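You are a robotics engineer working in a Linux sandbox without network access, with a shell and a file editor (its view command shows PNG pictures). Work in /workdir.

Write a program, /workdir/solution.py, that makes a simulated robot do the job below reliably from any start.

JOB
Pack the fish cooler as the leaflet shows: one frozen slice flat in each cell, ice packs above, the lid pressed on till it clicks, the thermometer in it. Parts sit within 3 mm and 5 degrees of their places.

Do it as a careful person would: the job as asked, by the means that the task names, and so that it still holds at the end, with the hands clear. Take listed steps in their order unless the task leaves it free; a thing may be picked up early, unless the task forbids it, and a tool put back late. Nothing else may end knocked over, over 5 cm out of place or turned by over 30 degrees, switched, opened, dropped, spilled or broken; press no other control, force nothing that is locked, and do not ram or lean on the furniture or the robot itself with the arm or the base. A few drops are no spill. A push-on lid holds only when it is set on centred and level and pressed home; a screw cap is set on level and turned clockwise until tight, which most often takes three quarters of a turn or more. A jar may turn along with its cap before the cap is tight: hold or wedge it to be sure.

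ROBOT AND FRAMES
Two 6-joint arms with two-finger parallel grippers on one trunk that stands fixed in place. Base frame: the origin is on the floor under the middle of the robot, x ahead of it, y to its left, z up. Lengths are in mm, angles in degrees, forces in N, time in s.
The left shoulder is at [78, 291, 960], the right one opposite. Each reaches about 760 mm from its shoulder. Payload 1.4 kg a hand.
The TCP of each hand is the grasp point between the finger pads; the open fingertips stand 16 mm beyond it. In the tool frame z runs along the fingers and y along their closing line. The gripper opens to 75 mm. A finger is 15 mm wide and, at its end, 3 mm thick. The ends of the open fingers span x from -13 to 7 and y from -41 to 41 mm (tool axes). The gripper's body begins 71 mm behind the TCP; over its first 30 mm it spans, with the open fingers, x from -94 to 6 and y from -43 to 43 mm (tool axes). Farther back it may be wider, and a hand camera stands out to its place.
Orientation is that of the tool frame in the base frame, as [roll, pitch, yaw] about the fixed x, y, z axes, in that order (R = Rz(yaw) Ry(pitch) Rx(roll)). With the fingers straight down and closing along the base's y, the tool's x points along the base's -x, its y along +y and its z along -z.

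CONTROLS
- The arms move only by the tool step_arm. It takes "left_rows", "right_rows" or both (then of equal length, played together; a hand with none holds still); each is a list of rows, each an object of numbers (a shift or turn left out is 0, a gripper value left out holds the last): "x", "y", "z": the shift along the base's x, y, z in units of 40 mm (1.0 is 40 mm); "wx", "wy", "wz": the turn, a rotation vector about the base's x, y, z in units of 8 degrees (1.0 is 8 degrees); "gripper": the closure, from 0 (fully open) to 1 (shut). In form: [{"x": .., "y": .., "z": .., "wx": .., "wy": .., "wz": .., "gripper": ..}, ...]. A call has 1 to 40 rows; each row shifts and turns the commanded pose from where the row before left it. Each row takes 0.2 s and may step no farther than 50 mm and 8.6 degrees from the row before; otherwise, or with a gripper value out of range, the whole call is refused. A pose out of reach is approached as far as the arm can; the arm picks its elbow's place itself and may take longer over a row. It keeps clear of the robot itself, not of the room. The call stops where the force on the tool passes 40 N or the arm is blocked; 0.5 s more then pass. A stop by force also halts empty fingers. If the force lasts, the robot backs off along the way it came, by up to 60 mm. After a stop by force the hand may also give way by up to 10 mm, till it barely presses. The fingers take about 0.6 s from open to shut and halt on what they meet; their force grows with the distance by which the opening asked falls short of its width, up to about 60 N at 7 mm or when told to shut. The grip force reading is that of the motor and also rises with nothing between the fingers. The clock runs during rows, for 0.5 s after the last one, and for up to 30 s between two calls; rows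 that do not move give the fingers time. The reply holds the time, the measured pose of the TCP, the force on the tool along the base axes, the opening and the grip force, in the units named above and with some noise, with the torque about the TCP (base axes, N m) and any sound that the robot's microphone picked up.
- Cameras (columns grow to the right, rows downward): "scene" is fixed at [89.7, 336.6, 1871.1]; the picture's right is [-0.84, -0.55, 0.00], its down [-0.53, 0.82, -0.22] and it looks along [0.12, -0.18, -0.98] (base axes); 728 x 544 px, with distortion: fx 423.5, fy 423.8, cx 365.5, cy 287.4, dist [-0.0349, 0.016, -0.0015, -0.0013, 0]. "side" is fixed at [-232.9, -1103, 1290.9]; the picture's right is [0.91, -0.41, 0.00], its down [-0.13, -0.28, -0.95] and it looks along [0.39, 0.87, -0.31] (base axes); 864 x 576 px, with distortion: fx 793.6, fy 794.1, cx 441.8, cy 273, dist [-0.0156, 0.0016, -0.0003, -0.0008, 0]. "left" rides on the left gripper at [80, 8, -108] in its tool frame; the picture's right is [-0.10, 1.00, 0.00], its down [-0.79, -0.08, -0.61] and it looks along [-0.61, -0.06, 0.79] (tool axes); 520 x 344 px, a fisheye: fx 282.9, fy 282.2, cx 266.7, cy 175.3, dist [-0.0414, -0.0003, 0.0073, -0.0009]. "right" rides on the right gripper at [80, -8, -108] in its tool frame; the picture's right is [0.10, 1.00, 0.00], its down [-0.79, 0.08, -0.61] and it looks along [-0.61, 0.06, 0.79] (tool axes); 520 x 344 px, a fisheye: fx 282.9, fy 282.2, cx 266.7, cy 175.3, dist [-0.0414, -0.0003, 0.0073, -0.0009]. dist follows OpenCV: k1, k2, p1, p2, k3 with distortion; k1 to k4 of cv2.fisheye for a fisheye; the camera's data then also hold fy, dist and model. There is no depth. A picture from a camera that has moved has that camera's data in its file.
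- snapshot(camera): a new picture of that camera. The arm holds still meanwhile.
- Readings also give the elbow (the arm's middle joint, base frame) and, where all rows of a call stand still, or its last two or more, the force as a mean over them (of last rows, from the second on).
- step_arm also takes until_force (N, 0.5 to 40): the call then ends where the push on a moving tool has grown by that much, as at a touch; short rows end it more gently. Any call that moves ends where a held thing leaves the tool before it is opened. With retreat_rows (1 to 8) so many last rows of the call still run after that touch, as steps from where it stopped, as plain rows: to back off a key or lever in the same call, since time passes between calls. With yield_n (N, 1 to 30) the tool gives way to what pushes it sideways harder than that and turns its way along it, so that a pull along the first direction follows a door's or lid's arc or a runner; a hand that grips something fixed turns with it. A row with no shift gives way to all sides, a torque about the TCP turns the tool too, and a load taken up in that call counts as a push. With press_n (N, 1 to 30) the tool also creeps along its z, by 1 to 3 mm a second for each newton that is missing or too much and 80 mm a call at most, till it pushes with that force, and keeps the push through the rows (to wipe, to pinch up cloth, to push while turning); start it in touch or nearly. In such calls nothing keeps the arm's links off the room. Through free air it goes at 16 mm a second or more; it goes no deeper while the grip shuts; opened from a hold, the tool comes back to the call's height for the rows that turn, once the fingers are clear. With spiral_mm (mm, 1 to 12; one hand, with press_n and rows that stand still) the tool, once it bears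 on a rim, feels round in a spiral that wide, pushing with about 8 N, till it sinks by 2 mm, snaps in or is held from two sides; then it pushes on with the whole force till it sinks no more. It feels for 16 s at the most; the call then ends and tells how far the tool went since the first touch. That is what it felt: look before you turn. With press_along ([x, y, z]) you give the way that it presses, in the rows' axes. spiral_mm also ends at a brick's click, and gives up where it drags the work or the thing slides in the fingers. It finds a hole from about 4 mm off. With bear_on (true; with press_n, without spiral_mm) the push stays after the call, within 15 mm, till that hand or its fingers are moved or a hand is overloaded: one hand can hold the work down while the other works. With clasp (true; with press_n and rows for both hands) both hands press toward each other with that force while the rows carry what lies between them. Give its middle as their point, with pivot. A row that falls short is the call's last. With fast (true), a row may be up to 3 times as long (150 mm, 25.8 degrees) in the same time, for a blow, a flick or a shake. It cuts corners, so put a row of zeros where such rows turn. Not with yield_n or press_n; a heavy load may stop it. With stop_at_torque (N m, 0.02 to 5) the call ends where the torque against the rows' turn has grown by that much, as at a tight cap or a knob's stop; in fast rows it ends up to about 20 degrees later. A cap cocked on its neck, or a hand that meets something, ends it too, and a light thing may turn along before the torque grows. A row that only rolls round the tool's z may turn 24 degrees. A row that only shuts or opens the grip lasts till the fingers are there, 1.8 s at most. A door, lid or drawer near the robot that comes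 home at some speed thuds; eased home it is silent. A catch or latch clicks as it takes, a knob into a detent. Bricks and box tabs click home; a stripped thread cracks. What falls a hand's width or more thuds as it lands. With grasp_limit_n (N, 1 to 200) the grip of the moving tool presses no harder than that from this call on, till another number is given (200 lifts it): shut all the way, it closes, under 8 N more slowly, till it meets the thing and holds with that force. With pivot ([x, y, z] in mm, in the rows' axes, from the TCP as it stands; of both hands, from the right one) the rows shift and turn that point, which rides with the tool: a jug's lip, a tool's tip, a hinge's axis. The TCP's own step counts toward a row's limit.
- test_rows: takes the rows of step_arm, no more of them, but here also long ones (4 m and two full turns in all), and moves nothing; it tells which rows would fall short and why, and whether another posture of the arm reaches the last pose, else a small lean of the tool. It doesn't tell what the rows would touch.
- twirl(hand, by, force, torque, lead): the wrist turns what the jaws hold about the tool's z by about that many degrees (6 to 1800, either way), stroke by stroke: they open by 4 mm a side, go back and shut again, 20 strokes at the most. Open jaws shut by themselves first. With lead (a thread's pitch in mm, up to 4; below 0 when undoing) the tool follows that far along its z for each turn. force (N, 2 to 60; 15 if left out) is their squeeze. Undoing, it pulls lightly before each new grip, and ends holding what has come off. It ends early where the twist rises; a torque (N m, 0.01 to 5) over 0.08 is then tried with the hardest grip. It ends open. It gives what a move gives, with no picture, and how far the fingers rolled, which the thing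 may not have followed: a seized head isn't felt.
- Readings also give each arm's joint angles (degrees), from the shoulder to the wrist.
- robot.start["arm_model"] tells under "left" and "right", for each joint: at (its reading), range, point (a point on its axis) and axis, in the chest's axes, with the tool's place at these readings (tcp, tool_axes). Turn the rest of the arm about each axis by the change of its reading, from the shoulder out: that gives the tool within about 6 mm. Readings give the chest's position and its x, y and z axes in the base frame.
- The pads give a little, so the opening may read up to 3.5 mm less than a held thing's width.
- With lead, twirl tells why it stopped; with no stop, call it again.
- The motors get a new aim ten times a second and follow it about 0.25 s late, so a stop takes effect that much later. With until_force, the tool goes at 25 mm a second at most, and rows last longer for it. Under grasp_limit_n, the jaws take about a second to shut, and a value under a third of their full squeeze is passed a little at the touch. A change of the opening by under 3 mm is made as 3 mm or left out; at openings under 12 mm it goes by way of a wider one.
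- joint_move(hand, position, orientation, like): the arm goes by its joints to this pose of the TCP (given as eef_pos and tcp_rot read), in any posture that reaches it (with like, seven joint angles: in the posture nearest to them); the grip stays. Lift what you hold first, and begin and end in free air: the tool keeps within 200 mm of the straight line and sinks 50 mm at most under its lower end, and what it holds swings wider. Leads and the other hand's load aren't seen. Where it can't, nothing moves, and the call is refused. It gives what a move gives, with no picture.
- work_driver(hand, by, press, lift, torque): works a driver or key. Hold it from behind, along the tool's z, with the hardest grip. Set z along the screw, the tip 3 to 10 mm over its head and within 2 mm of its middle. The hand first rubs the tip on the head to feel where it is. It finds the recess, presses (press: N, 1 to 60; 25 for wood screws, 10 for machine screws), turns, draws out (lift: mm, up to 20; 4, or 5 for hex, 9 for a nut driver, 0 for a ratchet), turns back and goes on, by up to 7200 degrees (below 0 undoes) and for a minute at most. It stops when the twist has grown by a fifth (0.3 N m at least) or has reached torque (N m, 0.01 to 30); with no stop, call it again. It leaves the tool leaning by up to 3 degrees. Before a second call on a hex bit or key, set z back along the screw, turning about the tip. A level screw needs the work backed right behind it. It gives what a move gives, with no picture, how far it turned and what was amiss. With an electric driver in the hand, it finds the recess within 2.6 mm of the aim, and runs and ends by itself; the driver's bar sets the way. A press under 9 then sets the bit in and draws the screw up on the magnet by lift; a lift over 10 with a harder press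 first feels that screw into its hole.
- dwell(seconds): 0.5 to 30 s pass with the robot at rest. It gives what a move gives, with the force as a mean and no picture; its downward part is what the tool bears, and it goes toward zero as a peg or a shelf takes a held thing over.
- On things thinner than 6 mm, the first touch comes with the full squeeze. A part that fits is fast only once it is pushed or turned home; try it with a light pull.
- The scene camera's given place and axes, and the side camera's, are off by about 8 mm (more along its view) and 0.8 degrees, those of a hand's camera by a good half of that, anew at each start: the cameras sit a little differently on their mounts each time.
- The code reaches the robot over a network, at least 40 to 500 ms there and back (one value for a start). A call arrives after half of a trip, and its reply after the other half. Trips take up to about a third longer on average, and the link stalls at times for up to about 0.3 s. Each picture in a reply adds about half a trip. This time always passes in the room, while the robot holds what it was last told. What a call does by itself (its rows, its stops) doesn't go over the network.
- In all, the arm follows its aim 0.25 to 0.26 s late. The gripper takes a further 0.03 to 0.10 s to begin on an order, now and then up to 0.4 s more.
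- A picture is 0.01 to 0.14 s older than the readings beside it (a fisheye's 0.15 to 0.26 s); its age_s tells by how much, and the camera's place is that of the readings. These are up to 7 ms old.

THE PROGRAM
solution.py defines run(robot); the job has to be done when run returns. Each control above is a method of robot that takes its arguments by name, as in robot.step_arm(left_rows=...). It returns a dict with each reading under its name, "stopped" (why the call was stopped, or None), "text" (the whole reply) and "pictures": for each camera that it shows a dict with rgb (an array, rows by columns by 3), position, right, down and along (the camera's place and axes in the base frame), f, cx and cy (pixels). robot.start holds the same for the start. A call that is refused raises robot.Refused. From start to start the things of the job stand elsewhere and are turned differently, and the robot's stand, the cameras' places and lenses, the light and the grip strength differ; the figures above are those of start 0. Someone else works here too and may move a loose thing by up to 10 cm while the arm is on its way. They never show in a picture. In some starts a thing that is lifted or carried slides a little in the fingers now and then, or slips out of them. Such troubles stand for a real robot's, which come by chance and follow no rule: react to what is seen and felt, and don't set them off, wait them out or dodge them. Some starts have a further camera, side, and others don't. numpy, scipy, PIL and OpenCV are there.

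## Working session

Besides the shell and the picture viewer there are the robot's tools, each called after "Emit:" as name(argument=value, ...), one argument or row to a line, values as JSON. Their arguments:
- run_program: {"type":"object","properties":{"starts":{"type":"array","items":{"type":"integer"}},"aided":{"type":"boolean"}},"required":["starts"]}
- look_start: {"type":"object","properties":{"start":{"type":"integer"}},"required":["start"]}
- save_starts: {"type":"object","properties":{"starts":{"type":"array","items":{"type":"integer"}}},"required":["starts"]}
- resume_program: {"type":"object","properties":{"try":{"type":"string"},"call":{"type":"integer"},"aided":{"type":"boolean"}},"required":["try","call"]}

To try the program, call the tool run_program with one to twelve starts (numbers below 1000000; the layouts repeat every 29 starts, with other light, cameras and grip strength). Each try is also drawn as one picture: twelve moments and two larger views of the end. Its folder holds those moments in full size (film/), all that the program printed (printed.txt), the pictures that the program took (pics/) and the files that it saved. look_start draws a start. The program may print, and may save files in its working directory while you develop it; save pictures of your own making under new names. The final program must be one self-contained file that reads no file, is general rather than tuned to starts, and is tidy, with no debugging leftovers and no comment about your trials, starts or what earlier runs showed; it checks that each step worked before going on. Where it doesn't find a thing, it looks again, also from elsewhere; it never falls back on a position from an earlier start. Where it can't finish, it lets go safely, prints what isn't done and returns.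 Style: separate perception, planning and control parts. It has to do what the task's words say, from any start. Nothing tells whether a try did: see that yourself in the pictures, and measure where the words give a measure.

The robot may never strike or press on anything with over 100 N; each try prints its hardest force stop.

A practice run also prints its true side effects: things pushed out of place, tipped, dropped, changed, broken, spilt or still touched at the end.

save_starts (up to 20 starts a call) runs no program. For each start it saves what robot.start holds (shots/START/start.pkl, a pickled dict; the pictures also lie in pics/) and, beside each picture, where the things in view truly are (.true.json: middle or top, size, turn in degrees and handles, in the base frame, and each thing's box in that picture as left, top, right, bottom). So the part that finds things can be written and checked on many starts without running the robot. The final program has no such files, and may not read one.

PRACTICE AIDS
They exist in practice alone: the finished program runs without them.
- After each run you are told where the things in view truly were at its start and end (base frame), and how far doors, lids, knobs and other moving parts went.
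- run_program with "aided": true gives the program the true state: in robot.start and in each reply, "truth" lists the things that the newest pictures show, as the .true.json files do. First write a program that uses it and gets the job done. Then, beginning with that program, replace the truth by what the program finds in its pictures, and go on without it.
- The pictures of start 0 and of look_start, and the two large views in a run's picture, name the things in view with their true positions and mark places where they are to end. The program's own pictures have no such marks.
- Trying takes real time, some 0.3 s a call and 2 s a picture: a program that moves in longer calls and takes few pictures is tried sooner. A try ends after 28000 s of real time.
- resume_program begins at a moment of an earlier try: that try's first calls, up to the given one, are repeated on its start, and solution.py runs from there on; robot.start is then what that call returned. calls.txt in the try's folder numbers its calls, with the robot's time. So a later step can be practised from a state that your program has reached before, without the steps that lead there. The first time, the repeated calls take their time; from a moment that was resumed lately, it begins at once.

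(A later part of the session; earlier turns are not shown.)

```bash
cd /workdir/dev; sed -n 330,760p src/e_ctrl.py
```

```text
    def calibrate(self, hand):
        """Learns how the arm and its camera deviate, from pictures of the parts in many postures."""
        arm = self.use(hand)
        landmarks = [self.base] + [part for part in self.parts if part.kind in (LID, ICE, SLICE)]
        calibration = Calibration(ArmModel(hand, arm.model.stated_mount), landmarks)
        arm.model = self.models[hand] = calibration.model
        for target, tool in calibration_tour(hand, landmarks):
            pose, _ = arm.viewpoint(tool, target, 865)
            if pose is not None:
                arm.travel(pose)
                arm.look()
                calibration.add(arm.picture, arm.opening(), target)
        if calibration.pictures < 4:
            raise Setback(f"the {hand} hand does not see the parts where the fixed camera does")
        for index, part in enumerate(landmarks):
            part.pose = calibration.landmark(index)

    def prepare(self):
        self.find_parts()
        for hand in ("right", "left"):
            self.calibrate(hand)
        for part in self.parts:
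            if part.kind is THERMOMETER:
                self.sight(self.arms["left"].look_at(part), part)
        return True

    # ---- Finding things

    def packed(self):
        return [Part(step.kind, self.base.pose @ step.seats[index] @ sitter.offset)
                for step in STEPS for index, sitter in self.sitting[step.kind.name].items()]

    def sight(self, view, part, least_seen=.3):
        """Updates a part's pose from a picture, also if it has been moved; tells whether it is there."""
        others = [other for other in self.parts + self.packed() if other is not part and other.kind is part.kind]
        pose = locate(view, part, others, least_seen)
        if pose is not None:
            part.pose = pose
        return pose is not None

    def sight_cooler(self, arm, tool=None):
        view = arm.look_at(self.base, tool)
        if not self.sight(view, self.base, .2):
            found = survey(self.overhead_views(), kinds=[self.base.kind]) if arm.load is None else []
            if found:
                self.base.pose = aligned(found[0].pose, self.base.pose)
            raise Setback("the cooler is not where it was")
        return view

    def look_for(self, kind, wanted):
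        """Looks for parts until that many are known: where one was lost, from overhead, then all over the table."""
        def known():
            return [part for part in self.parts + self.packed() if part.kind is kind]

        def look_round(place):
            arm = self.use("left" if place[1, 3] > 20 else "right")
            arm.grip(75)
            view = arm.look_at(Part(BASE, levelled(place, TABLE - 40)))
            for pose in scour(view, kind, place, self.parts + [self.base]):
                if len(known()) < wanted and not any(same_spot(kind, pose, other.pose) for other in known()):
                    self.parts.append(Part(kind, pose))

        if self.lost_at is not None and len(known()) < wanted:
            look_round(self.lost_at)
        self.lost_at = None
        if len(known()) < wanted:
            self.parts += survey(self.overhead_views(), self.parts + self.packed(), [kind])
        for y in range(620, -400, -200):
            for x in (300, 500):
                if len(known()) < wanted:
                    look_round(shift(x, y))

    # ---- Picking and placing

    def take_hold(self, arm, part, grasp):
        """Closes the fingers on a part; returns its pose in the tool frame."""
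        kind, expected = part.kind, part.pose
        arm.grip(grasp.opening)
        view = arm.look_at(part, part.pose @ grasp.tool, part.pose[2, 3] + kind.size[2] + 60)
        if not self.sight(view, part):
            self.parts = [other for other in self.parts if other is not part]
            raise Setback(f"the {kind.name} is not where it was")
        change = gap(expected, part.pose)
        if norm(change[:2]) > 25 or abs(change[5]) > 25 or strain(arm.model, part.pose @ grasp.tool) == math.inf:
            raise Setback(f"the {kind.name} does not lie as expected")
        clearance = kind.size[2] - (grasp.tool @ shift(z=16))[2, 3] + 10
        arm.move(shift(z=clearance) @ part.pose @ grasp.tool)
        arm.settle(shift(z=clearance) @ part.pose @ grasp.tool, 1.5)
        view = arm.look()
        if view.share_shown(part.marks()) > .3 and not sharpen(view, part):
            raise Setback(f"the {kind.name} is not under the hand")
        target = part.pose @ grasp.tool
        arm.settle(shift(z=clearance - 4) @ target, 1.0)
        if arm.lower(target) > 3:
            raise Setback(f"the fingers do not come down beside the {kind.name}")
        arm.settle(target, .8, 3)
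        arm.grip(0, grasp.force)
        if not max(grasp.width - 4.5, 1) < arm.opening() < grasp.width + 3:
            closed = arm.opening()
            arm.grip(grasp.opening)
            raise Setback(f"the fingers closed to {closed} mm on the {kind.name}")
        slip = gap(target, arm.pose())[:3]
        slip -= target[:3, 1] * (slip @ target[:3, 1])
        return inverse(shift(*slip) @ target) @ part.pose

    def pick(self, arm, part, grasp):
        arm.load = Load(part.kind, self.take_hold(arm, part, grasp), grasp, part.pose)
        self.parts.remove(part)
        grasped_at = arm.pose()[2, 3]
        arm.rise(50, 8)
        if arm.pose()[2, 3] < grasped_at + 22:
            raise Setback(f"the {part.kind.name} does not come free")

    def place(self, arm, step, goal):
        """Sets the held part on a seat, correcting the aim by sight on the way down."""
        def target(height):
            return arm.aim(shift(z=height) @ self.base.pose @ goal)

        self.sight_cooler(arm, target(0))
        if strain(arm.model, target(0)) == math.inf:
            raise Setback(f"the {step.kind.name}'s place is out of reach")
        self.clicks_before = self.link.clicks
        arm.travel(target(step.stations[0] + 8))
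        for height in step.stations:
            if arm.lower(target(height + 2), 12) > 4:
                raise Setback(f"the {step.kind.name} is held up above its place")
            arm.settle(target(height + 2), 1.0)
            view = arm.look(at_load=height == step.stations[0])
            if step.kind is not LID and not sharpen(view, self.base):
                raise Setback("the cooler is not under the hand")
            arm.settle(target(height))
        if step.kind is ICE:
            self.tuck_in(arm, self.base.pose @ goal)
        if step.kind is THERMOMETER:
            self.find_hole(arm, goal, view.pose[:3, 3])
        if not step.push and arm.lower(target(step.drop + 3), 8) < 3:
            arm.settle(target(step.drop + 2), tries=4)
        arm.lower(target(step.drop), 4)
        if step.push:
            arm.press(step.push)
        if -arm.error(target(max(step.drop, 0)))[2] > (8 if step.push else 3.5):
            raise Setback(f"the {step.kind.name} does not go down into its place")

    def find_hole(self, arm, goal, eye):
        """Lowers the thermometer into the lid. Where its tip meets the lid instead, that tells how far along
        the line of sight the hole truly is; failing that, it is tried round about."""
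        def target(height):
            return arm.aim(shift(*around, height) @ self.base.pose @ goal)

        sight = apply(self.base.pose @ goal, (0, 0, STEM)) - eye
        ahead = unit(sight[:2])
        aside = np.array([-ahead[1], ahead[0]])
        for attempt, around in enumerate(2.5 * np.array([0 * ahead, 0 * ahead, ahead, -ahead, aside, -aside])):
            arm.settle(target(STEM + 6))
            above = arm.lower(target(6), 4) + 6
            if above < 8:
                return
            if attempt == 0:
                self.base.pose = shift(*sight * (above + .5 - STEM) / sight[2]) @ self.base.pose
            arm.nudge(np.r_[0, 0, arm.lag() + 8, 0, 0, 0])
        raise Setback("the thermometer does not find its hole")

    @staticmethod
    def tuck_in(arm, seat):
        """Dips one end of a pack that barely fits into the cooler, and lets it down along that wall."""
        def target(end, past, height):
            return arm.aim(seat @ tucked(arm.load.kind, end, past, height))

        end = min((1, -1), key=lambda end: strain(arm.model, target(end, 0, 3)) + 2 * target(end, 0, 3)[2, 2])
        arm.move(target(end, -5, 32), stride=8)
        arm.settle(target(end, -5, 32), 1.5)
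        for past, height in ((-5, 19), (2, 3)):
            arm.settle(target(end, past, 32 if past < 0 else 19), 1.0, 3)
            if arm.lower(target(end, past, height), 7) > 4:
                raise Setback(f"the {arm.load.kind.name} catches on the rim")

    def put_down(self, arm, goal):
        """Sets the held part down outside the cooler."""
        arm.travel(arm.aim(shift(z=35) @ goal))
        try:
            arm.look()
        except Setback:
            self.lost_at = goal
        arm.settle(arm.aim(shift(z=20) @ goal), 1.0)
        arm.lower(arm.aim(shift(z=-4) @ goal), 6)
        self.parts.append(Part(arm.load.kind, goal))
        arm.let_go(12)

    def slide_cooler(self):
        """Slides the cooler by its wall to where all of it is within easy reach."""
        move = cooler_move(self.models["left"], self.base, self.parts) if self.base.kind is BASE else None
        if move is not None:
            arm = self.use("left")
            held = inverse(self.take_hold(arm, self.base, move.grasp))
            arm.move(shift(*gap(self.base.pose, move.goal)[:2]) @ self.base.pose @ held, stride=5)
            self.base.pose = levelled(arm.pose() @ inverse(held), self.base.pose[2, 3])
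            arm.let_go(16)
            self.sight_cooler(arm)
        return True

    def carry(self, step):
        """Takes one part of this step to a free seat, or on its way there."""
        kind, sitting = step.kind, self.sitting[step.kind.name]
        self.look_for(kind, kind.count)
        choice = [part for part in self.parts if part.kind is kind]
        choice = [part for part in choice if part.meets(self.base)] or choice
        seats = {index: seat for index, seat in enumerate(step.seats) if index not in sitting}
        move = next_move(self.models, choice, self.parts, self.base.pose, seats, self.ground)
        if move is None:
            self.slide_cooler()
            raise Setback(f"there is no {kind.name} within reach")
        try:
            self.perform(step, move)
        except Setback:
            self.models[move.hand].setbacks[move.grasp] += 1
            raise

    def perform(self, step, move):
        arm = self.use(move.hand)
        self.pick(arm, move.part, move.grasp)
        if move.seat is None:
            self.put_down(arm, move.goal)
            return
        for tries_left in (3, 2, 1, 0):
            try:
                self.place(arm, step, move.goal)
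                break
            except Setback as setback:
                if not tries_left or not arm.holds():
                    raise
                print(f"Setback: {setback}.")
        self.sitting[step.kind.name][move.seat] = Sitter(np.eye(4), move.hand, move.goal @ move.grasp.tool)
        arm.let_go(step.spread)

    def tidy(self):
        """Frees and raises the hands after a setback."""
        for arm in self.arms.values():
            if arm.holds():
                self.put_down(arm, arm.load.origin)
            elif arm.load is not None:
                self.lost_at, arm.load = arm.pose(), None
            if arm.pose()[2, 3] < TRAVEL_HEIGHT - 80:
                arm.rise(TRAVEL_HEIGHT - 20 - arm.pose()[2, 3])

    # ---- Checking and correcting

    def examine(self, step, index):
        """Measures how a part sits on its seat, and once more from higher up if that leaves a doubt."""
        sitter, seat, offsets = self.sitting[step.kind.name][index], step.seats[index], []
        arm = self.use(sitter.hand)
        arm.grip(75)
        for lowest in (TRAVEL_HEIGHT - 20, TRAVEL_HEIGHT + 20):
            view = arm.look_at(Part(step.kind, self.base.pose @ seat), self.base.pose @ sitter.tool, lowest, self.base)
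            if not self.sight(view, self.base, .2):
                self.sight_cooler(arm)
                continue
            offset = seat_offset(view, step.kind, self.base, seat, sitter.offset)
            offsets += [] if offset is None else [offset]
            if offsets and misfit(step.kind, offsets[-1]) < SNUG:
                break
        if offsets:
            sitter.offset, sitter.checked = min(offsets, key=lambda offset: misfit(step.kind, offset)), True
        else:
            self.lost_at = self.base.pose @ seat
            del self.sitting[step.kind.name][index]

    def slide(self, step, index):
        """Corrects a flat part that lies a little off its seat, with the fingertips on its top."""
        arm, sitter = self.use("left"), self.sitting[step.kind.name][index]
        goal = self.base.pose @ step.seats[index]
        touches = [tool_at(0, 0, step.kind.size[2], yaw, tilt) for yaw in (0, 180) for tilt in (0, 10, 20, 30)]
        touch = min(touches, key=lambda touch: strain(arm.model, goal @ touch) + 3 * touch[2, 2])
        sitter.checked, sitter.slides = False, sitter.slides + 1
        arm.grip(26)
        arm.travel(shift(z=45) @ goal @ sitter.offset @ touch)
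        sharpen(arm.look(), self.base)
        goal = self.base.pose @ step.seats[index]
        start = goal @ levelled(sitter.offset, 0)
        arm.settle(shift(z=40) @ start @ touch, 1.5)
        arm.lower(shift(z=5) @ start @ touch, 8)
        arm.drag(shift(*.3 * unit(gap(start, goal)[:2])) @ goal @ inverse(start))
        arm.nudge(np.r_[0, 0, 8, 0, 0, 0], 4)
        arm.rise(45)

    def close(self, step):
        """Presses on the middle of the lid until it clicks; if it will not, it has to be set on anew."""
        arm, sitting = self.use("left"), self.sitting[LID.name]
        lid = Part(LID, self.base.pose @ step.seats[0])
        touches = [tool_at(0, 0, LID_TOP, yaw, tilt) for yaw in (0, 90, 180, 270) for tilt in (0, 10, 20)]
        touch = min(touches, key=lambda touch: strain(arm.model, lid.pose @ touch) + 20 * touch[2, 2])
        arm.grip(30)
        if not self.sight(arm.look_at(lid, lid.pose @ touch), lid):
            self.lost_at = lid.pose
            sitting.clear()
            return
        arm.move(shift(z=30) @ lid.pose @ touch)
        arm.settle(shift(z=25) @ lid.pose @ touch, 1.5)
        arm.lower(shift(z=-2) @ lid.pose @ touch, 9)
        arm.press(60 if self.link.clicks == self.clicks_before else 40)
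        arm.rise(45)
        if self.link.clicks == self.clicks_before:
            self.parts.append(lid)
            sitting.clear()
            raise Setback("the lid does not click")
        sitting[0].checked = True
        self.base = Part(CLOSED, levelled(lid.pose, self.base.pose[2, 3]))

    def advance(self, step):
        """Does the next thing that this step needs; tells whether it is complete."""
        sitting = self.sitting[step.kind.name]
        for index in [index for index in sitting if not sitting[index].checked]:
            self.close(step) if step.kind is LID else self.examine(step, index)
        for index, sitter in list(sitting.items()):
            if step.kind in (SLICE, ICE) and SNUG < misfit(step.kind, sitter.offset) < math.inf and sitter.slides < 5:
                self.slide(step, index)
                return False
            if misfit(step.kind, sitter.offset) > 1:
                self.parts.append(Part(step.kind, self.base.pose @ step.seats[index] @ sitting.pop(index).offset))
        if len(sitting) == len(step.seats):
            return True
        self.carry(step)
        return False

    def persist(self, attempt, tries):
        """Repeats an attempt until it reports success, mending setbacks in between."""
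        for _ in range(tries):
            try:
                self.tidy()
                if attempt():
                    return True
            except Setback as setback:
                print(f"Setback: {setback}.")
        return False

    def withdraw(self):
        """Lets go of whatever is held and takes the hands clear."""
        def park_both():
            for hand in SIDES:
                self.park(hand)
            return True
        self.persist(park_both, 4)

    def pack(self, steps=STEPS):
        """Does the job as far as it can; returns the steps that are not done."""
        left = list(steps)
        if self.persist(self.prepare, 3):
            self.persist(self.slide_cooler, 3)
            while left and self.persist(lambda: self.advance(left[0]), 4 * len(left[0].seats) + 8):
                left.pop(0)
        self.withdraw()
        return left


def run(robot):
    left = Packer(robot).pack()
    print("Not done: " + ", ".join(step.kind.name for step in left) + "." if left else "The cooler is packed.")
```

```bash
cd /workdir/dev; cat src/a_head.py; cat src/d_plan.py; cat hook.py
```

```text
"""Packs the fish cooler: dividers, slices, ice packs, lid and thermometer, in the leaflet's order.

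Lengths are in mm and angles in degrees. Poses are 4 x 4 matrices. A part's own frame has its origin
in the middle of its underside, x along its length and z up.

Perception  finds the parts by their coloured outlines and fits their poses to the pictures.
Planning    models the arms and chooses the hand, the grasp and the way for each part.
Control     moves the arms, and checks each pick and each placing by sight and by touch.
"""
import copy
import math
import re
from collections import Counter
from dataclasses import dataclass, replace

import cv2
import numpy as np
from scipy.linalg import block_diag
from scipy.ndimage import map_coordinates
from scipy.spatial.transform import Rotation

TABLE = 740.0
TRAY = 744.0
WORK_AREA = (150, 740, -460, 760)
PLATFORM_EDGE = (172.0, 875.0)      # x and z of the edge of the trunk that hides what lies near it


# ======================================================================================================
# Geometry
# ======================================================================================================

def frame(rotation=None, position=(0, 0, 0)):
    pose = np.eye(4)
    if rotation is not None:
        pose[:3, :3] = rotation
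    pose[:3, 3] = position
    return pose


def shift(x=0.0, y=0.0, z=0.0):
    return frame(None, (x, y, z))


def turn(axis, angle):
    i, j = {"x": (1, 2), "y": (2, 0), "z": (0, 1)}[axis]
    pose = np.eye(4)
    pose[i, i] = pose[j, j] = math.cos(math.radians(angle))
    pose[j, i] = math.sin(math.radians(angle))
    pose[i, j] = -pose[j, i]
    return pose


def level(x, y, z, yaw):
    return shift(x, y, z) @ turn("z", yaw)


def inverse(pose):
    return frame(pose[:3, :3].T, -pose[:3, :3].T @ pose[:3, 3])


def apply(pose, points):
    return np.asarray(points) @ pose[:3, :3].T + pose[:3, 3]


def twist(vector):
    """The pose for three shifts and a rotation vector."""
    return frame(cv2.Rodrigues(np.radians(np.asarray(vector[3:6], float)))[0], vector[:3])


def untwist(pose):
    return np.r_[pose[:3, 3], Rotation.from_matrix(pose[:3, :3]).as_rotvec(degrees=True)]


def gap(start, end):
    """Shift and turn from one pose to another, along the axes that both are given in."""
    return untwist(frame(end[:3, :3] @ start[:3, :3].T, end[:3, 3] - start[:3, 3]))


def moved(pose, step):
    """The pose after a step as gap() gives it."""
    return frame(twist(step)[:3, :3] @ pose[:3, :3], pose[:3, 3] + step[:3])


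def yaw_of(pose):
    return math.degrees(math.atan2(pose[1, 0], pose[0, 0]))


def lean_of(pose):
    return math.degrees(math.acos(min(1.0, pose[2, 2])))


def levelled(pose, z=None):
    return level(pose[0, 3], pose[1, 3], pose[2, 3] if z is None else z, yaw_of(pose))


def apart(one, other):
    """Distance between two poses as seen from above."""
    return float(np.hypot(*(one[:2, 3] - other[:2, 3])))


def unit(vectors):
    return vectors / np.maximum(np.linalg.norm(vectors, axis=-1, keepdims=True), 1e-9)


def norm(vector):
    return float(np.linalg.norm(vector))


@dataclass(eq=False)
class Step:
    """A step of the leaflet: where parts of one kind belong in the base's frame, and how they are set there."""
    kind: Kind
    seats: list
    stations: tuple     # heights over the seat at which the hand looks and corrects its aim
    drop: float         # height over the seat at which the part is let go; below zero it is borne down
    push: float         # how far past the seat the soft arm is sent to press the part home
    spread: float       # how far the fingers open to let go


FLOOR, LEDGE, RIM = 12.0, 36.0, 62.0
BAYS = (-76.7, 0.0, 76.7)
STEPS = (Step(LONG, [shift(z=FLOOR)], (56, 32), -1.5, 25, 11),
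         Step(CROSS, [level(x, 0, FLOOR, 90) for x in (-38.5, 38.5)], (55,), -1.5, 25, 11),
         Step(SLICE, [level(x, y, FLOOR, 90) for x in BAYS for y in (-37.6, 37.6)], (55,), 2.5, 0, 4.5),
         Step(ICE, [level(x, 0, LEDGE, 90) for x in BAYS], (32,), 0, 0, 5),
         Step(LID, [shift(z=60)], (12,), -1.5, 0, 15),
         Step(THERMOMETER, [level(0, 0, 59.3, 37)], (24,), -1.5, 30, 7))
TRAVEL_HEIGHT = 885.0


def evasion(kind, pose, back):
    """How far ahead a carried part has to go to keep off the trunk, and off the leaflet that leans at the back."""
    x, _, z = apply(pose, kind.corners()).T
    return max(PLATFORM_EDGE[0] + 25 - x.min(), min(0.0, (back + .55 * (z - TABLE) - x).min()))


def tucked(kind, end, past, height):
    """A part over its seat with one end dipped; that end's foot is so high, and so far past its place."""
    half = kind.size[0] / 2
    return shift(end * (half + past), 0, height) @ turn("y", 7 * end) @ shift(-end * half)


@dataclass(eq=False)
class Grasp:
    """A way to hold a part: the tool's pose in the part's frame, and what the fingers meet there."""
    tool: np.ndarray
    tilt: float
    width: float
    opening: float
    force: float
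    cost: float
    fits_cooler: bool


def tool_at(x, y, tip_height, yaw, tilt):
    """The tool pose with the fingertips at a point; tilted fingers point away from the camera's side."""
    return level(x, y, tip_height, yaw) @ turn("y", -tilt) @ DOWN @ shift(-1.5, 0, -16)


def grasp_family(tips, yaws, tilts, best_tilt, width, opening, force, cost=0.0, fits_cooler=True):
    return [Grasp(turn("z", flip) @ tool_at(*tips, yaw, tilt), tilt, width, opening, force,
                  cost + abs(tilt - best_tilt) / 8, fits_cooler) for flip in (0, 180) for yaw in yaws for tilt in tilts]


GRASPS = {
    BASE: grasp_family((0, 81, 47), (0, 180), (0, 15), 0, 12, 34, 45)
    + grasp_family((120, 0, 47), (90, -90), (0, 15), 0, 12, 34, 45),
    LONG: grasp_family((-56, 0, 9), (0,), (0, 8, 16), 0, 3, 22, 35),
    CROSS: grasp_family((-18, 0, 27), (0,), (0, 8, 16, 24), 4, 3, 22, 35),
    SLICE: grasp_family((0, 0, 11), (0,), (-8, 0, 4, 10, 15, 20, 24, 28), 12, 50, 66, 20)
    + grasp_family((0, 0, 7), (0,), (-16, 36), 12, 50, 66, 20, 2, False)
    + grasp_family((0, 0, 7), (90,), (-24, -16, -8, 0, 12, 24), 12, 62, 75, 20, 5, False),
    ICE: grasp_family((-3, 0, 7.5), (0,), (0, 8, 15, 22, 30, 38), 16, 56, 72, 30)
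    + grasp_family((-30, 0, 5), (0,), (30, 38, 46), 16, 56, 72, 50, 3, False),
    LID: grasp_family((56.3, 0, 21.5), (90, -90), (0, 8, 15, 22, 30, 36), 10, 56, 72, 45),
    THERMOMETER: [grasp for askew in (-60, -30, 0, 30, 60, 90) for grasp in
                  grasp_family((0, 0, 19), (askew - 37,), (-8, 0, 8, 16, 24), 6, 35, 52, 25, abs(askew) / 30)],
}


def suits_seat(kind, grasp, seat):
    """Whether the fingers' slanted backs and fronts keep off the cooler's rim at that seat."""
    backs_to_wall = kind is SLICE and (seat @ grasp.tool)[1, 0] * seat[1, 3] < 0
    return grasp.fits_cooler and (grasp.tilt >= 10 or not backs_to_wall)


def strain(model, tool):
    """A cost for working at this pose and above it; infinite where the arm cannot."""
    leeway, clearance = model.room(tool)
    for rise in (35, TRAVEL_HEIGHT - tool[2, 3]) if leeway > 2 else ():
        leeway, clearance = np.minimum((leeway, clearance), np.add(model.room(shift(z=rise) @ tool), 2))
    if leeway <= 2 or clearance < -9:
        return math.inf
    return max(0.0, 14 - leeway) / 4 + max(0.0, 14 - clearance) * .1 + max(0.0, 4 - clearance) * .7


def finger_room(part, grasp, others):
    """Whether the open fingers come down beside the part without meeting a neighbour."""
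    tips = part.pose @ grasp.tool @ shift(z=16)
    sweep = Kind("fingers", (24, grasp.opening + 12, 0), [])
    return not any(overlap(sweep, levelled(tips), other.kind, other.pose) for other in others if other is not part)


@dataclass
class Move:
    """One hand takes one part to a goal: in the base's frame if it is a seat's, else on the table."""
    cost: float
    hand: str
    part: Part
    grasp: Grasp
    goal: np.ndarray
    seat: int = None


def picks_for(models, part, others):
    """Cost, hand and grasp of each way to take a part, the easiest first."""
    picks = [(grasp.cost + 2 * model.setbacks[grasp] + strain(model, part.pose @ grasp.tool), hand, grasp)
             for grasp in GRASPS[part.kind] for hand, model in models.items()]
    return sorted(((cost + (0 if finger_room(part, grasp, others) else 6), hand, grasp)
                   for cost, hand, grasp in picks if cost < math.inf), key=lambda pick: pick[0])


def placings_for(models, kind, base, seats):
    """Cost, goal and seat of each way to set a part in the cooler, by hand and grasp."""
    placings = {}
    for index, seat in seats.items():
        for goal in (seat, seat @ turn("z", 180)):
            for grasp in GRASPS[kind]:
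                for hand, model in models.items():
                    cost = strain(model, base @ goal @ grasp.tool) if suits_seat(kind, grasp, goal) else math.inf
                    if cost < math.inf:
                        placings.setdefault((hand, grasp), []).append((cost, goal, index))
    return placings


def direct_moves(models, part, others, placings, base):
    return [Move(cost + more + abs(yaw_of(inverse(part.pose) @ base @ goal)) / 90, hand, part, grasp, goal, seat)
            for cost, hand, grasp in picks_for(models, part, others)
            for more, goal, seat in placings.get((hand, grasp), ())]


def free_places(part, others, ground):
    """Level poses for a part within the ground's outline, with room for the fingers on both sides."""
    roomy = Kind("room", (part.kind.size[0] + 8, part.kind.size[1] + 40, 0), [])
    for x in np.arange(ground[:, 0].min() + 20, ground[:, 0].max(), 16):
        for y in np.arange(ground[:, 1].min() + 20, ground[:, 1].max(), 16):
            for yaw in range(0, 180, 20):
                pose = level(x, y, TRAY, yaw)
                inside = all(cv2.pointPolygonTest(ground, (float(a), float(b)), True) > -4
                             for a, b, _ in apply(pose, part.kind.corners()[:4]))
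                if inside and not any(overlap(roomy, pose, other.kind, other.pose) for other in others
                                      if other is not part):
                    yield pose


def relay_move(models, part, others, placings, ground):
    """The best move of a part to a place on its tray from which a hand can take it to a seat."""
    best, least = None, math.inf
    picks = picks_for(models, part, others)
    for pose in sorted(free_places(part, others, ground), key=lambda pose: apart(pose, part.pose)) if picks else ():
        if picks[0][0] + apart(pose, part.pose) / 200 > least:
            break
        onward = min(grasp.cost + strain(models[hand], pose @ grasp.tool) + min(way[0] for way in ways)
                     for (hand, grasp), ways in placings.items())
        for cost, hand, grasp in picks:
            for goal in (pose, pose @ turn("z", 180)):
                total = cost + onward + apart(goal, part.pose) / 200 + abs(yaw_of(inverse(part.pose) @ goal)) / 120
                if total < least:
                    total += strain(models[hand], goal @ grasp.tool)
                    if total < least:
                        best, least = Move(total, hand, part, grasp, goal), total
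    return best


def next_move(models, choice, others, base, seats, ground):
    """The best move of one of some parts to a seat, hard seats first; failing that, a relay on the way there."""
    placings = placings_for(models, choice[0].kind, base, seats) if choice else {}
    moves = [move for part in choice for move in direct_moves(models, part, others, placings, base)]
    if moves:
        served = {move.seat: {other.part for other in moves if other.seat == move.seat} for move in moves}
        return min(moves, key=lambda move: move.cost + 2 * len(served[move.seat]))
    for part in sorted(choice, key=lambda part: -part.pose[1, 3]):
        move = relay_move(models, part, others, placings, ground) if placings and part.kind in (SLICE, ICE) else None
        if move is not None:
            return move
    return None


def base_cost(model, base):
    """How hard the hardest seat is for that arm to serve, with the cooler standing there."""
    worst = 0.0
    for step in STEPS:
        for seat in step.seats:
            ways = placings_for({model.hand: model}, step.kind, base, {0: seat})
            worst = max(worst, min((grasp.cost + way[0] for (_, grasp), goals in ways.items() for way in goals),
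                                   default=math.inf))
    return worst


def cooler_move(model, base, others):
    """The shortest slide of the cooler to where the arm serves its seats with ease; None if it stands well."""
    best, least = None, base_cost(model, base.pose)
    for distance in range(20, 141, 20):
        goal = shift(-distance if base.pose[0, 3] > 420 else distance) @ base.pose
        if least <= 2.6 or any(overlap(BASE, goal, other.kind, other.pose, -3) for other in others):
            break
        grips = [(grasp.cost + strain(model, base.pose @ grasp.tool) + strain(model, goal @ grasp.tool)
                  + abs((goal @ grasp.tool)[1, 3] - goal[1, 3]) / 20, grasp) for grasp in GRASPS[BASE]]
        cost, grasp = min(grips, key=lambda grip: grip[0])
        there = base_cost(model, goal)
        if cost < math.inf and there < least - .3:
            best, least = Move(cost, model.hand, base, grasp, goal), there
    return best


"""Development wrapper: logs calls, fits and overlays; the program itself is main.py."""
import sys, pickle, time, traceback, os, functools, shutil
import main
from main import *
np.set_printoptions(precision=1,suppress=True,linewidth=220)
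LOG=None; ST=dict(n=-1,calls=0,view=None,truth=None,img=None,t=0,tag='',depth=0); MOT=[]
class Abort(BaseException): pass
def log(*a): print(f"[{ST['calls']}/{ST['t']:.0f}s]",*a,file=LOG,flush=True)
def p4(T): return '(%.1f %.1f %.1f y%.1f l%.1f)'%(*T[:3,3],yaw_of(T),lean_of(T))
def truths(kind):
    out=[]
    for t in ST['truth'] or []:
        if kind.name in t['name']:
            out.append(level(t['centre'][0],t['centre'][1],t['centre'][2]-kind.size[2]/2,t['yaw']+(90 if kind in(SLICE,ICE) else 0)))
    return out
def flush():
    if ST['img'] is not None:
        cv2.putText(ST['img'],f"{ST['n']} {ST['tag']}",(5,22),0,.7,(0,255,0),2); cv2.imwrite(f"o/{ST['n']:03d}.jpg",ST['img'])
def wrap(owner,name,after=None,before=None):
    f=getattr(owner,name)
    @functools.wraps(f)
    def g(*a,**k):
        if before: before(*a,**k)
        r=f(*a,**k)
        if after: after(r,*a,**k)
        return r
    setattr(owner,name,g)
def install():
    global LOG
    LOG=open('log.txt','w'); os.makedirs('o',exist_ok=True); os.makedirs('raw',exist_ok=True); shutil.copy(main.__file__,'main_copy.py')
    def snapshot(self,camera):
        flush(); r=self.robot.snapshot(camera=camera); ST['calls']+=1; ST['n']+=1; ST['truth']=r.get('truth'); p=r['pictures'][camera]
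        ST['img']=cv2.resize(p['rgb'][...,::-1].copy(),None,fx=1.5,fy=1.5,interpolation=cv2.INTER_CUBIC); ST['rgb']=p['rgb']
        ST['tag']=[f.name for f in traceback.extract_stack() if f.filename.endswith(('main.py','solution.py')) and f.name not in('look','g','look_at','sight_cooler')][-1]
        arm=ST['packer'].arms.get(camera)
        pickle.dump(dict(pic=p,truth=ST['truth'],model=arm and arm.model,load=arm and arm.load and (arm.load.kind.name,arm.load.pose),base=ST['packer'].base and ST['packer'].base.pose,reply={k:v for k,v in self.reply.items() if k not in('pictures','truth','arm_model')}),open(f"raw/{ST['n']:03d}.pkl",'wb'))
        log('PIC',ST['n'],camera,ST['tag']); return p
    Link.snapshot=snapshot
    def stepped(r,self,hand,rows,**k):
        ST['calls']+=1; q=self.reply; ST['t']=q['time_s']; arm=ST['packer'].arms[hand]
        MOT.append(dict(hand=hand,cmd=arm.command.copy(),read=arm.reading(),true=arm.pose(),F=q[hand+'_force'],M=q[hand+'_ft_torque'],n=len(rows),call=ST['calls'],w=q[hand+'_grip_width'],who=[f.name for f in traceback.extract_stack() if f.name not in('g','nudge','_play','stepped')][-1]))
        extra=[l for l in q['text'].split('\n') if not l.startswith(('left','right','time_s','chest'))]
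        extra=[l for l in extra if any(w in l.lower() for w in('sound','click','thud','stop','heard','short','reach'))]
        if r or extra: log('   !!',r,extra)
    wrap(Link,'step',stepped)
    def a_nudge(r,self,*a,**k):
        if 'press' in [f.name for f in traceback.extract_stack()]: log('      p',p4(self.pose()),'lag %.1f'%self.lag(),self.link.reply[self.hand+'_force'])
    wrap(Arm,'nudge',a_nudge)
    f0=main.fit
    def fit(view,shapes,poses_for,*a,**k):
        r=f0(view,shapes,poses_for,*a,**k); ST['fit']=r
        if ST['img'] is not None and view.rgb.shape[:2]==ST['rgb'].shape[:2] and view.fisheye and np.array_equal(view.rgb[::40,::40],ST['rgb'][::40,::40]) and r.matched.sum()>.5*r.in_view.sum():
            for sh,T in zip(shapes,poses_for(r.values)):
                for ol in sh:
                    u=view.project(apply(T,ol.seen_from(inverse(T)[:3,3])[0]))
                    for x,c in zip(u,view.is_clear(u)):
                        if c: cv2.circle(ST['img'],tuple(np.round(((x+.5)*1.5-.5)*16).astype(int)),12,(0,255,0),-1,cv2.LINE_AA,4)
        return r
    main.fit=fit
    def fs():
        r=ST['fit']; return f"m{r.matched[0]:.0f}/{r.in_view[0]:.0f}/{r.total[0]:.0f} s{r.surprise:.1f}"
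    def a_refit(r,view,kind,guess,*a,**k):
        log('   refit',kind.name,fs(),'NONE' if r is None else p4(r)+' d'+str(untwist(inverse(guess)@r)))
    wrap(main,'refit',a_refit)
    wrap(main,'held_pose',lambda r,view,kind,tool,guess: log('   load',fs(),'NONE' if r is None else untwist(inverse(guess)@r)))
    def a_seat(r,view,kind,base,seat,guess):
        tb,tp=truths(BASE),truths(kind); o=''
        if tb and tp:
            S=aligned(tb[0],base.pose)@seat; t=min(tp,key=lambda t:apart(t,S)); o='truth '+str(untwist(inverse(S)@aligned(t,S))[[0,1,2,5]])
        log('  SEAT',kind.name,seat[:2,3],None if r is None else untwist(r),o)
    wrap(main,'seat_offset',a_seat)
    wrap(Calibration,'add',lambda r,self,*a: log('   cal',r,f"{ST['fit'].matched.sum():.0f}/{ST['fit'].in_view.sum():.0f} s{ST['fit'].surprise:.1f}"))
    wrap(Packer,'calibrate',lambda r,self,h: log('CAL',h,self.models[h].values*np.r_[[1]*6,[10]*3,[1]*9]))
    wrap(Packer,'find_parts',lambda r,self: log('PARTS',' '.join(p.kind.name[:3]+str(np.r_[p.pose[:2,3],yaw_of(p.pose)].round().astype(int)) for p in [self.base]+self.parts)))
    mv=lambda m,*a,**k: log('MOVE',None if m is None else f'{m.part.kind.name} {m.hand} tilt {m.grasp.tilt} cost {m.cost:.1f} {p4(m.part.pose)} -> {p4(m.goal)} seat {m.seat}')
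    wrap(main,'next_move',mv); wrap(main,'cooler_move',mv)
    def b_calls(*a,**k): ST['c0']=ST['calls']
    wrap(Arm,'drag',lambda r,self,c: log('   drag',ST['calls']-ST['c0'],'want',gap(ST['p0'],c@ST['p0'])[[0,1,5]],'got',gap(ST['p0'],self.pose())[[0,1,2,5]]),lambda self,c: ST.update(c0=ST['calls'],p0=self.pose()))
    for nm in ('settle','lower'):
        wrap(Arm,nm,lambda r,self,t,*a,nm=nm,**k: log('  ',nm,ST['calls']-ST['c0'],self.error(t),'lag %.1f'%self.lag(),self.link.reply[self.hand+'_force'] if nm!='settle' else ''),b_calls)
    wrap(Arm,'grip',lambda r,self,o,f=None: log('   grip %.0f'%o,'->',self.opening(),self.link.reply[self.hand+'_finger_force']))
    wrap(Arm,'press',lambda r,self,d: log('   PRESS',d,'clicks',self.link.clicks,p4(ST['p0']),'->',p4(self.pose())),lambda self,d: ST.update(p0=self.pose()))
    def a_ends(r,*a):
        if abs(r)>.5: log('   ends',r)
    wrap(main,'ends_offset',a_ends)
    wrap(Packer,'slide',before=lambda self,st,i: log('SLIDE',st.kind.name,i))
    def init(self,*a):
        Exception.__init__(self,*a); log('SETBACK',*a); ST['sb']=ST.get('sb',0)+1
        if ST['sb']>ST.get('max_sb',8): raise Abort()
    Setback.__init__=init
    def save(self,*a,**k):
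        link=self.link; robot,reply=link.robot,link.reply; link.robot=None
        pickle.dump(self,open(f"state_{ST['calls']}.pkl",'wb')); link.robot=robot; log('STATE',ST['calls'],a[0].kind.name if a else '')
    for nm in ('advance','slide_cooler'):
        if hasattr(Packer,nm): wrap(Packer,nm,before=save)
def load(state):
    P=pickle.load(open(state,'rb')); byname={k.name:k for k in KINDS+(CLOSED,)}
    for p in P.parts+[P.base]: p.kind=byname[p.kind.name]
    return P
def go(robot,job,state=None):
    install(); t0=time.process_time()
    if state:
        P=load(state); P.link.robot=robot; ST['calls']=int(state.split('_')[-1][:-4])
    else: P=Packer(robot)
    ST['packer']=P
    try: job(P)
    except Abort: print('ABORTED after too many setbacks')
    except Exception: log(traceback.format_exc()); print(traceback.format_exc()[-400:])
    flush(); pickle.dump(MOT,open('mot.pkl','wb')); log('END cpu %.0f'%(time.process_time()-t0))
```

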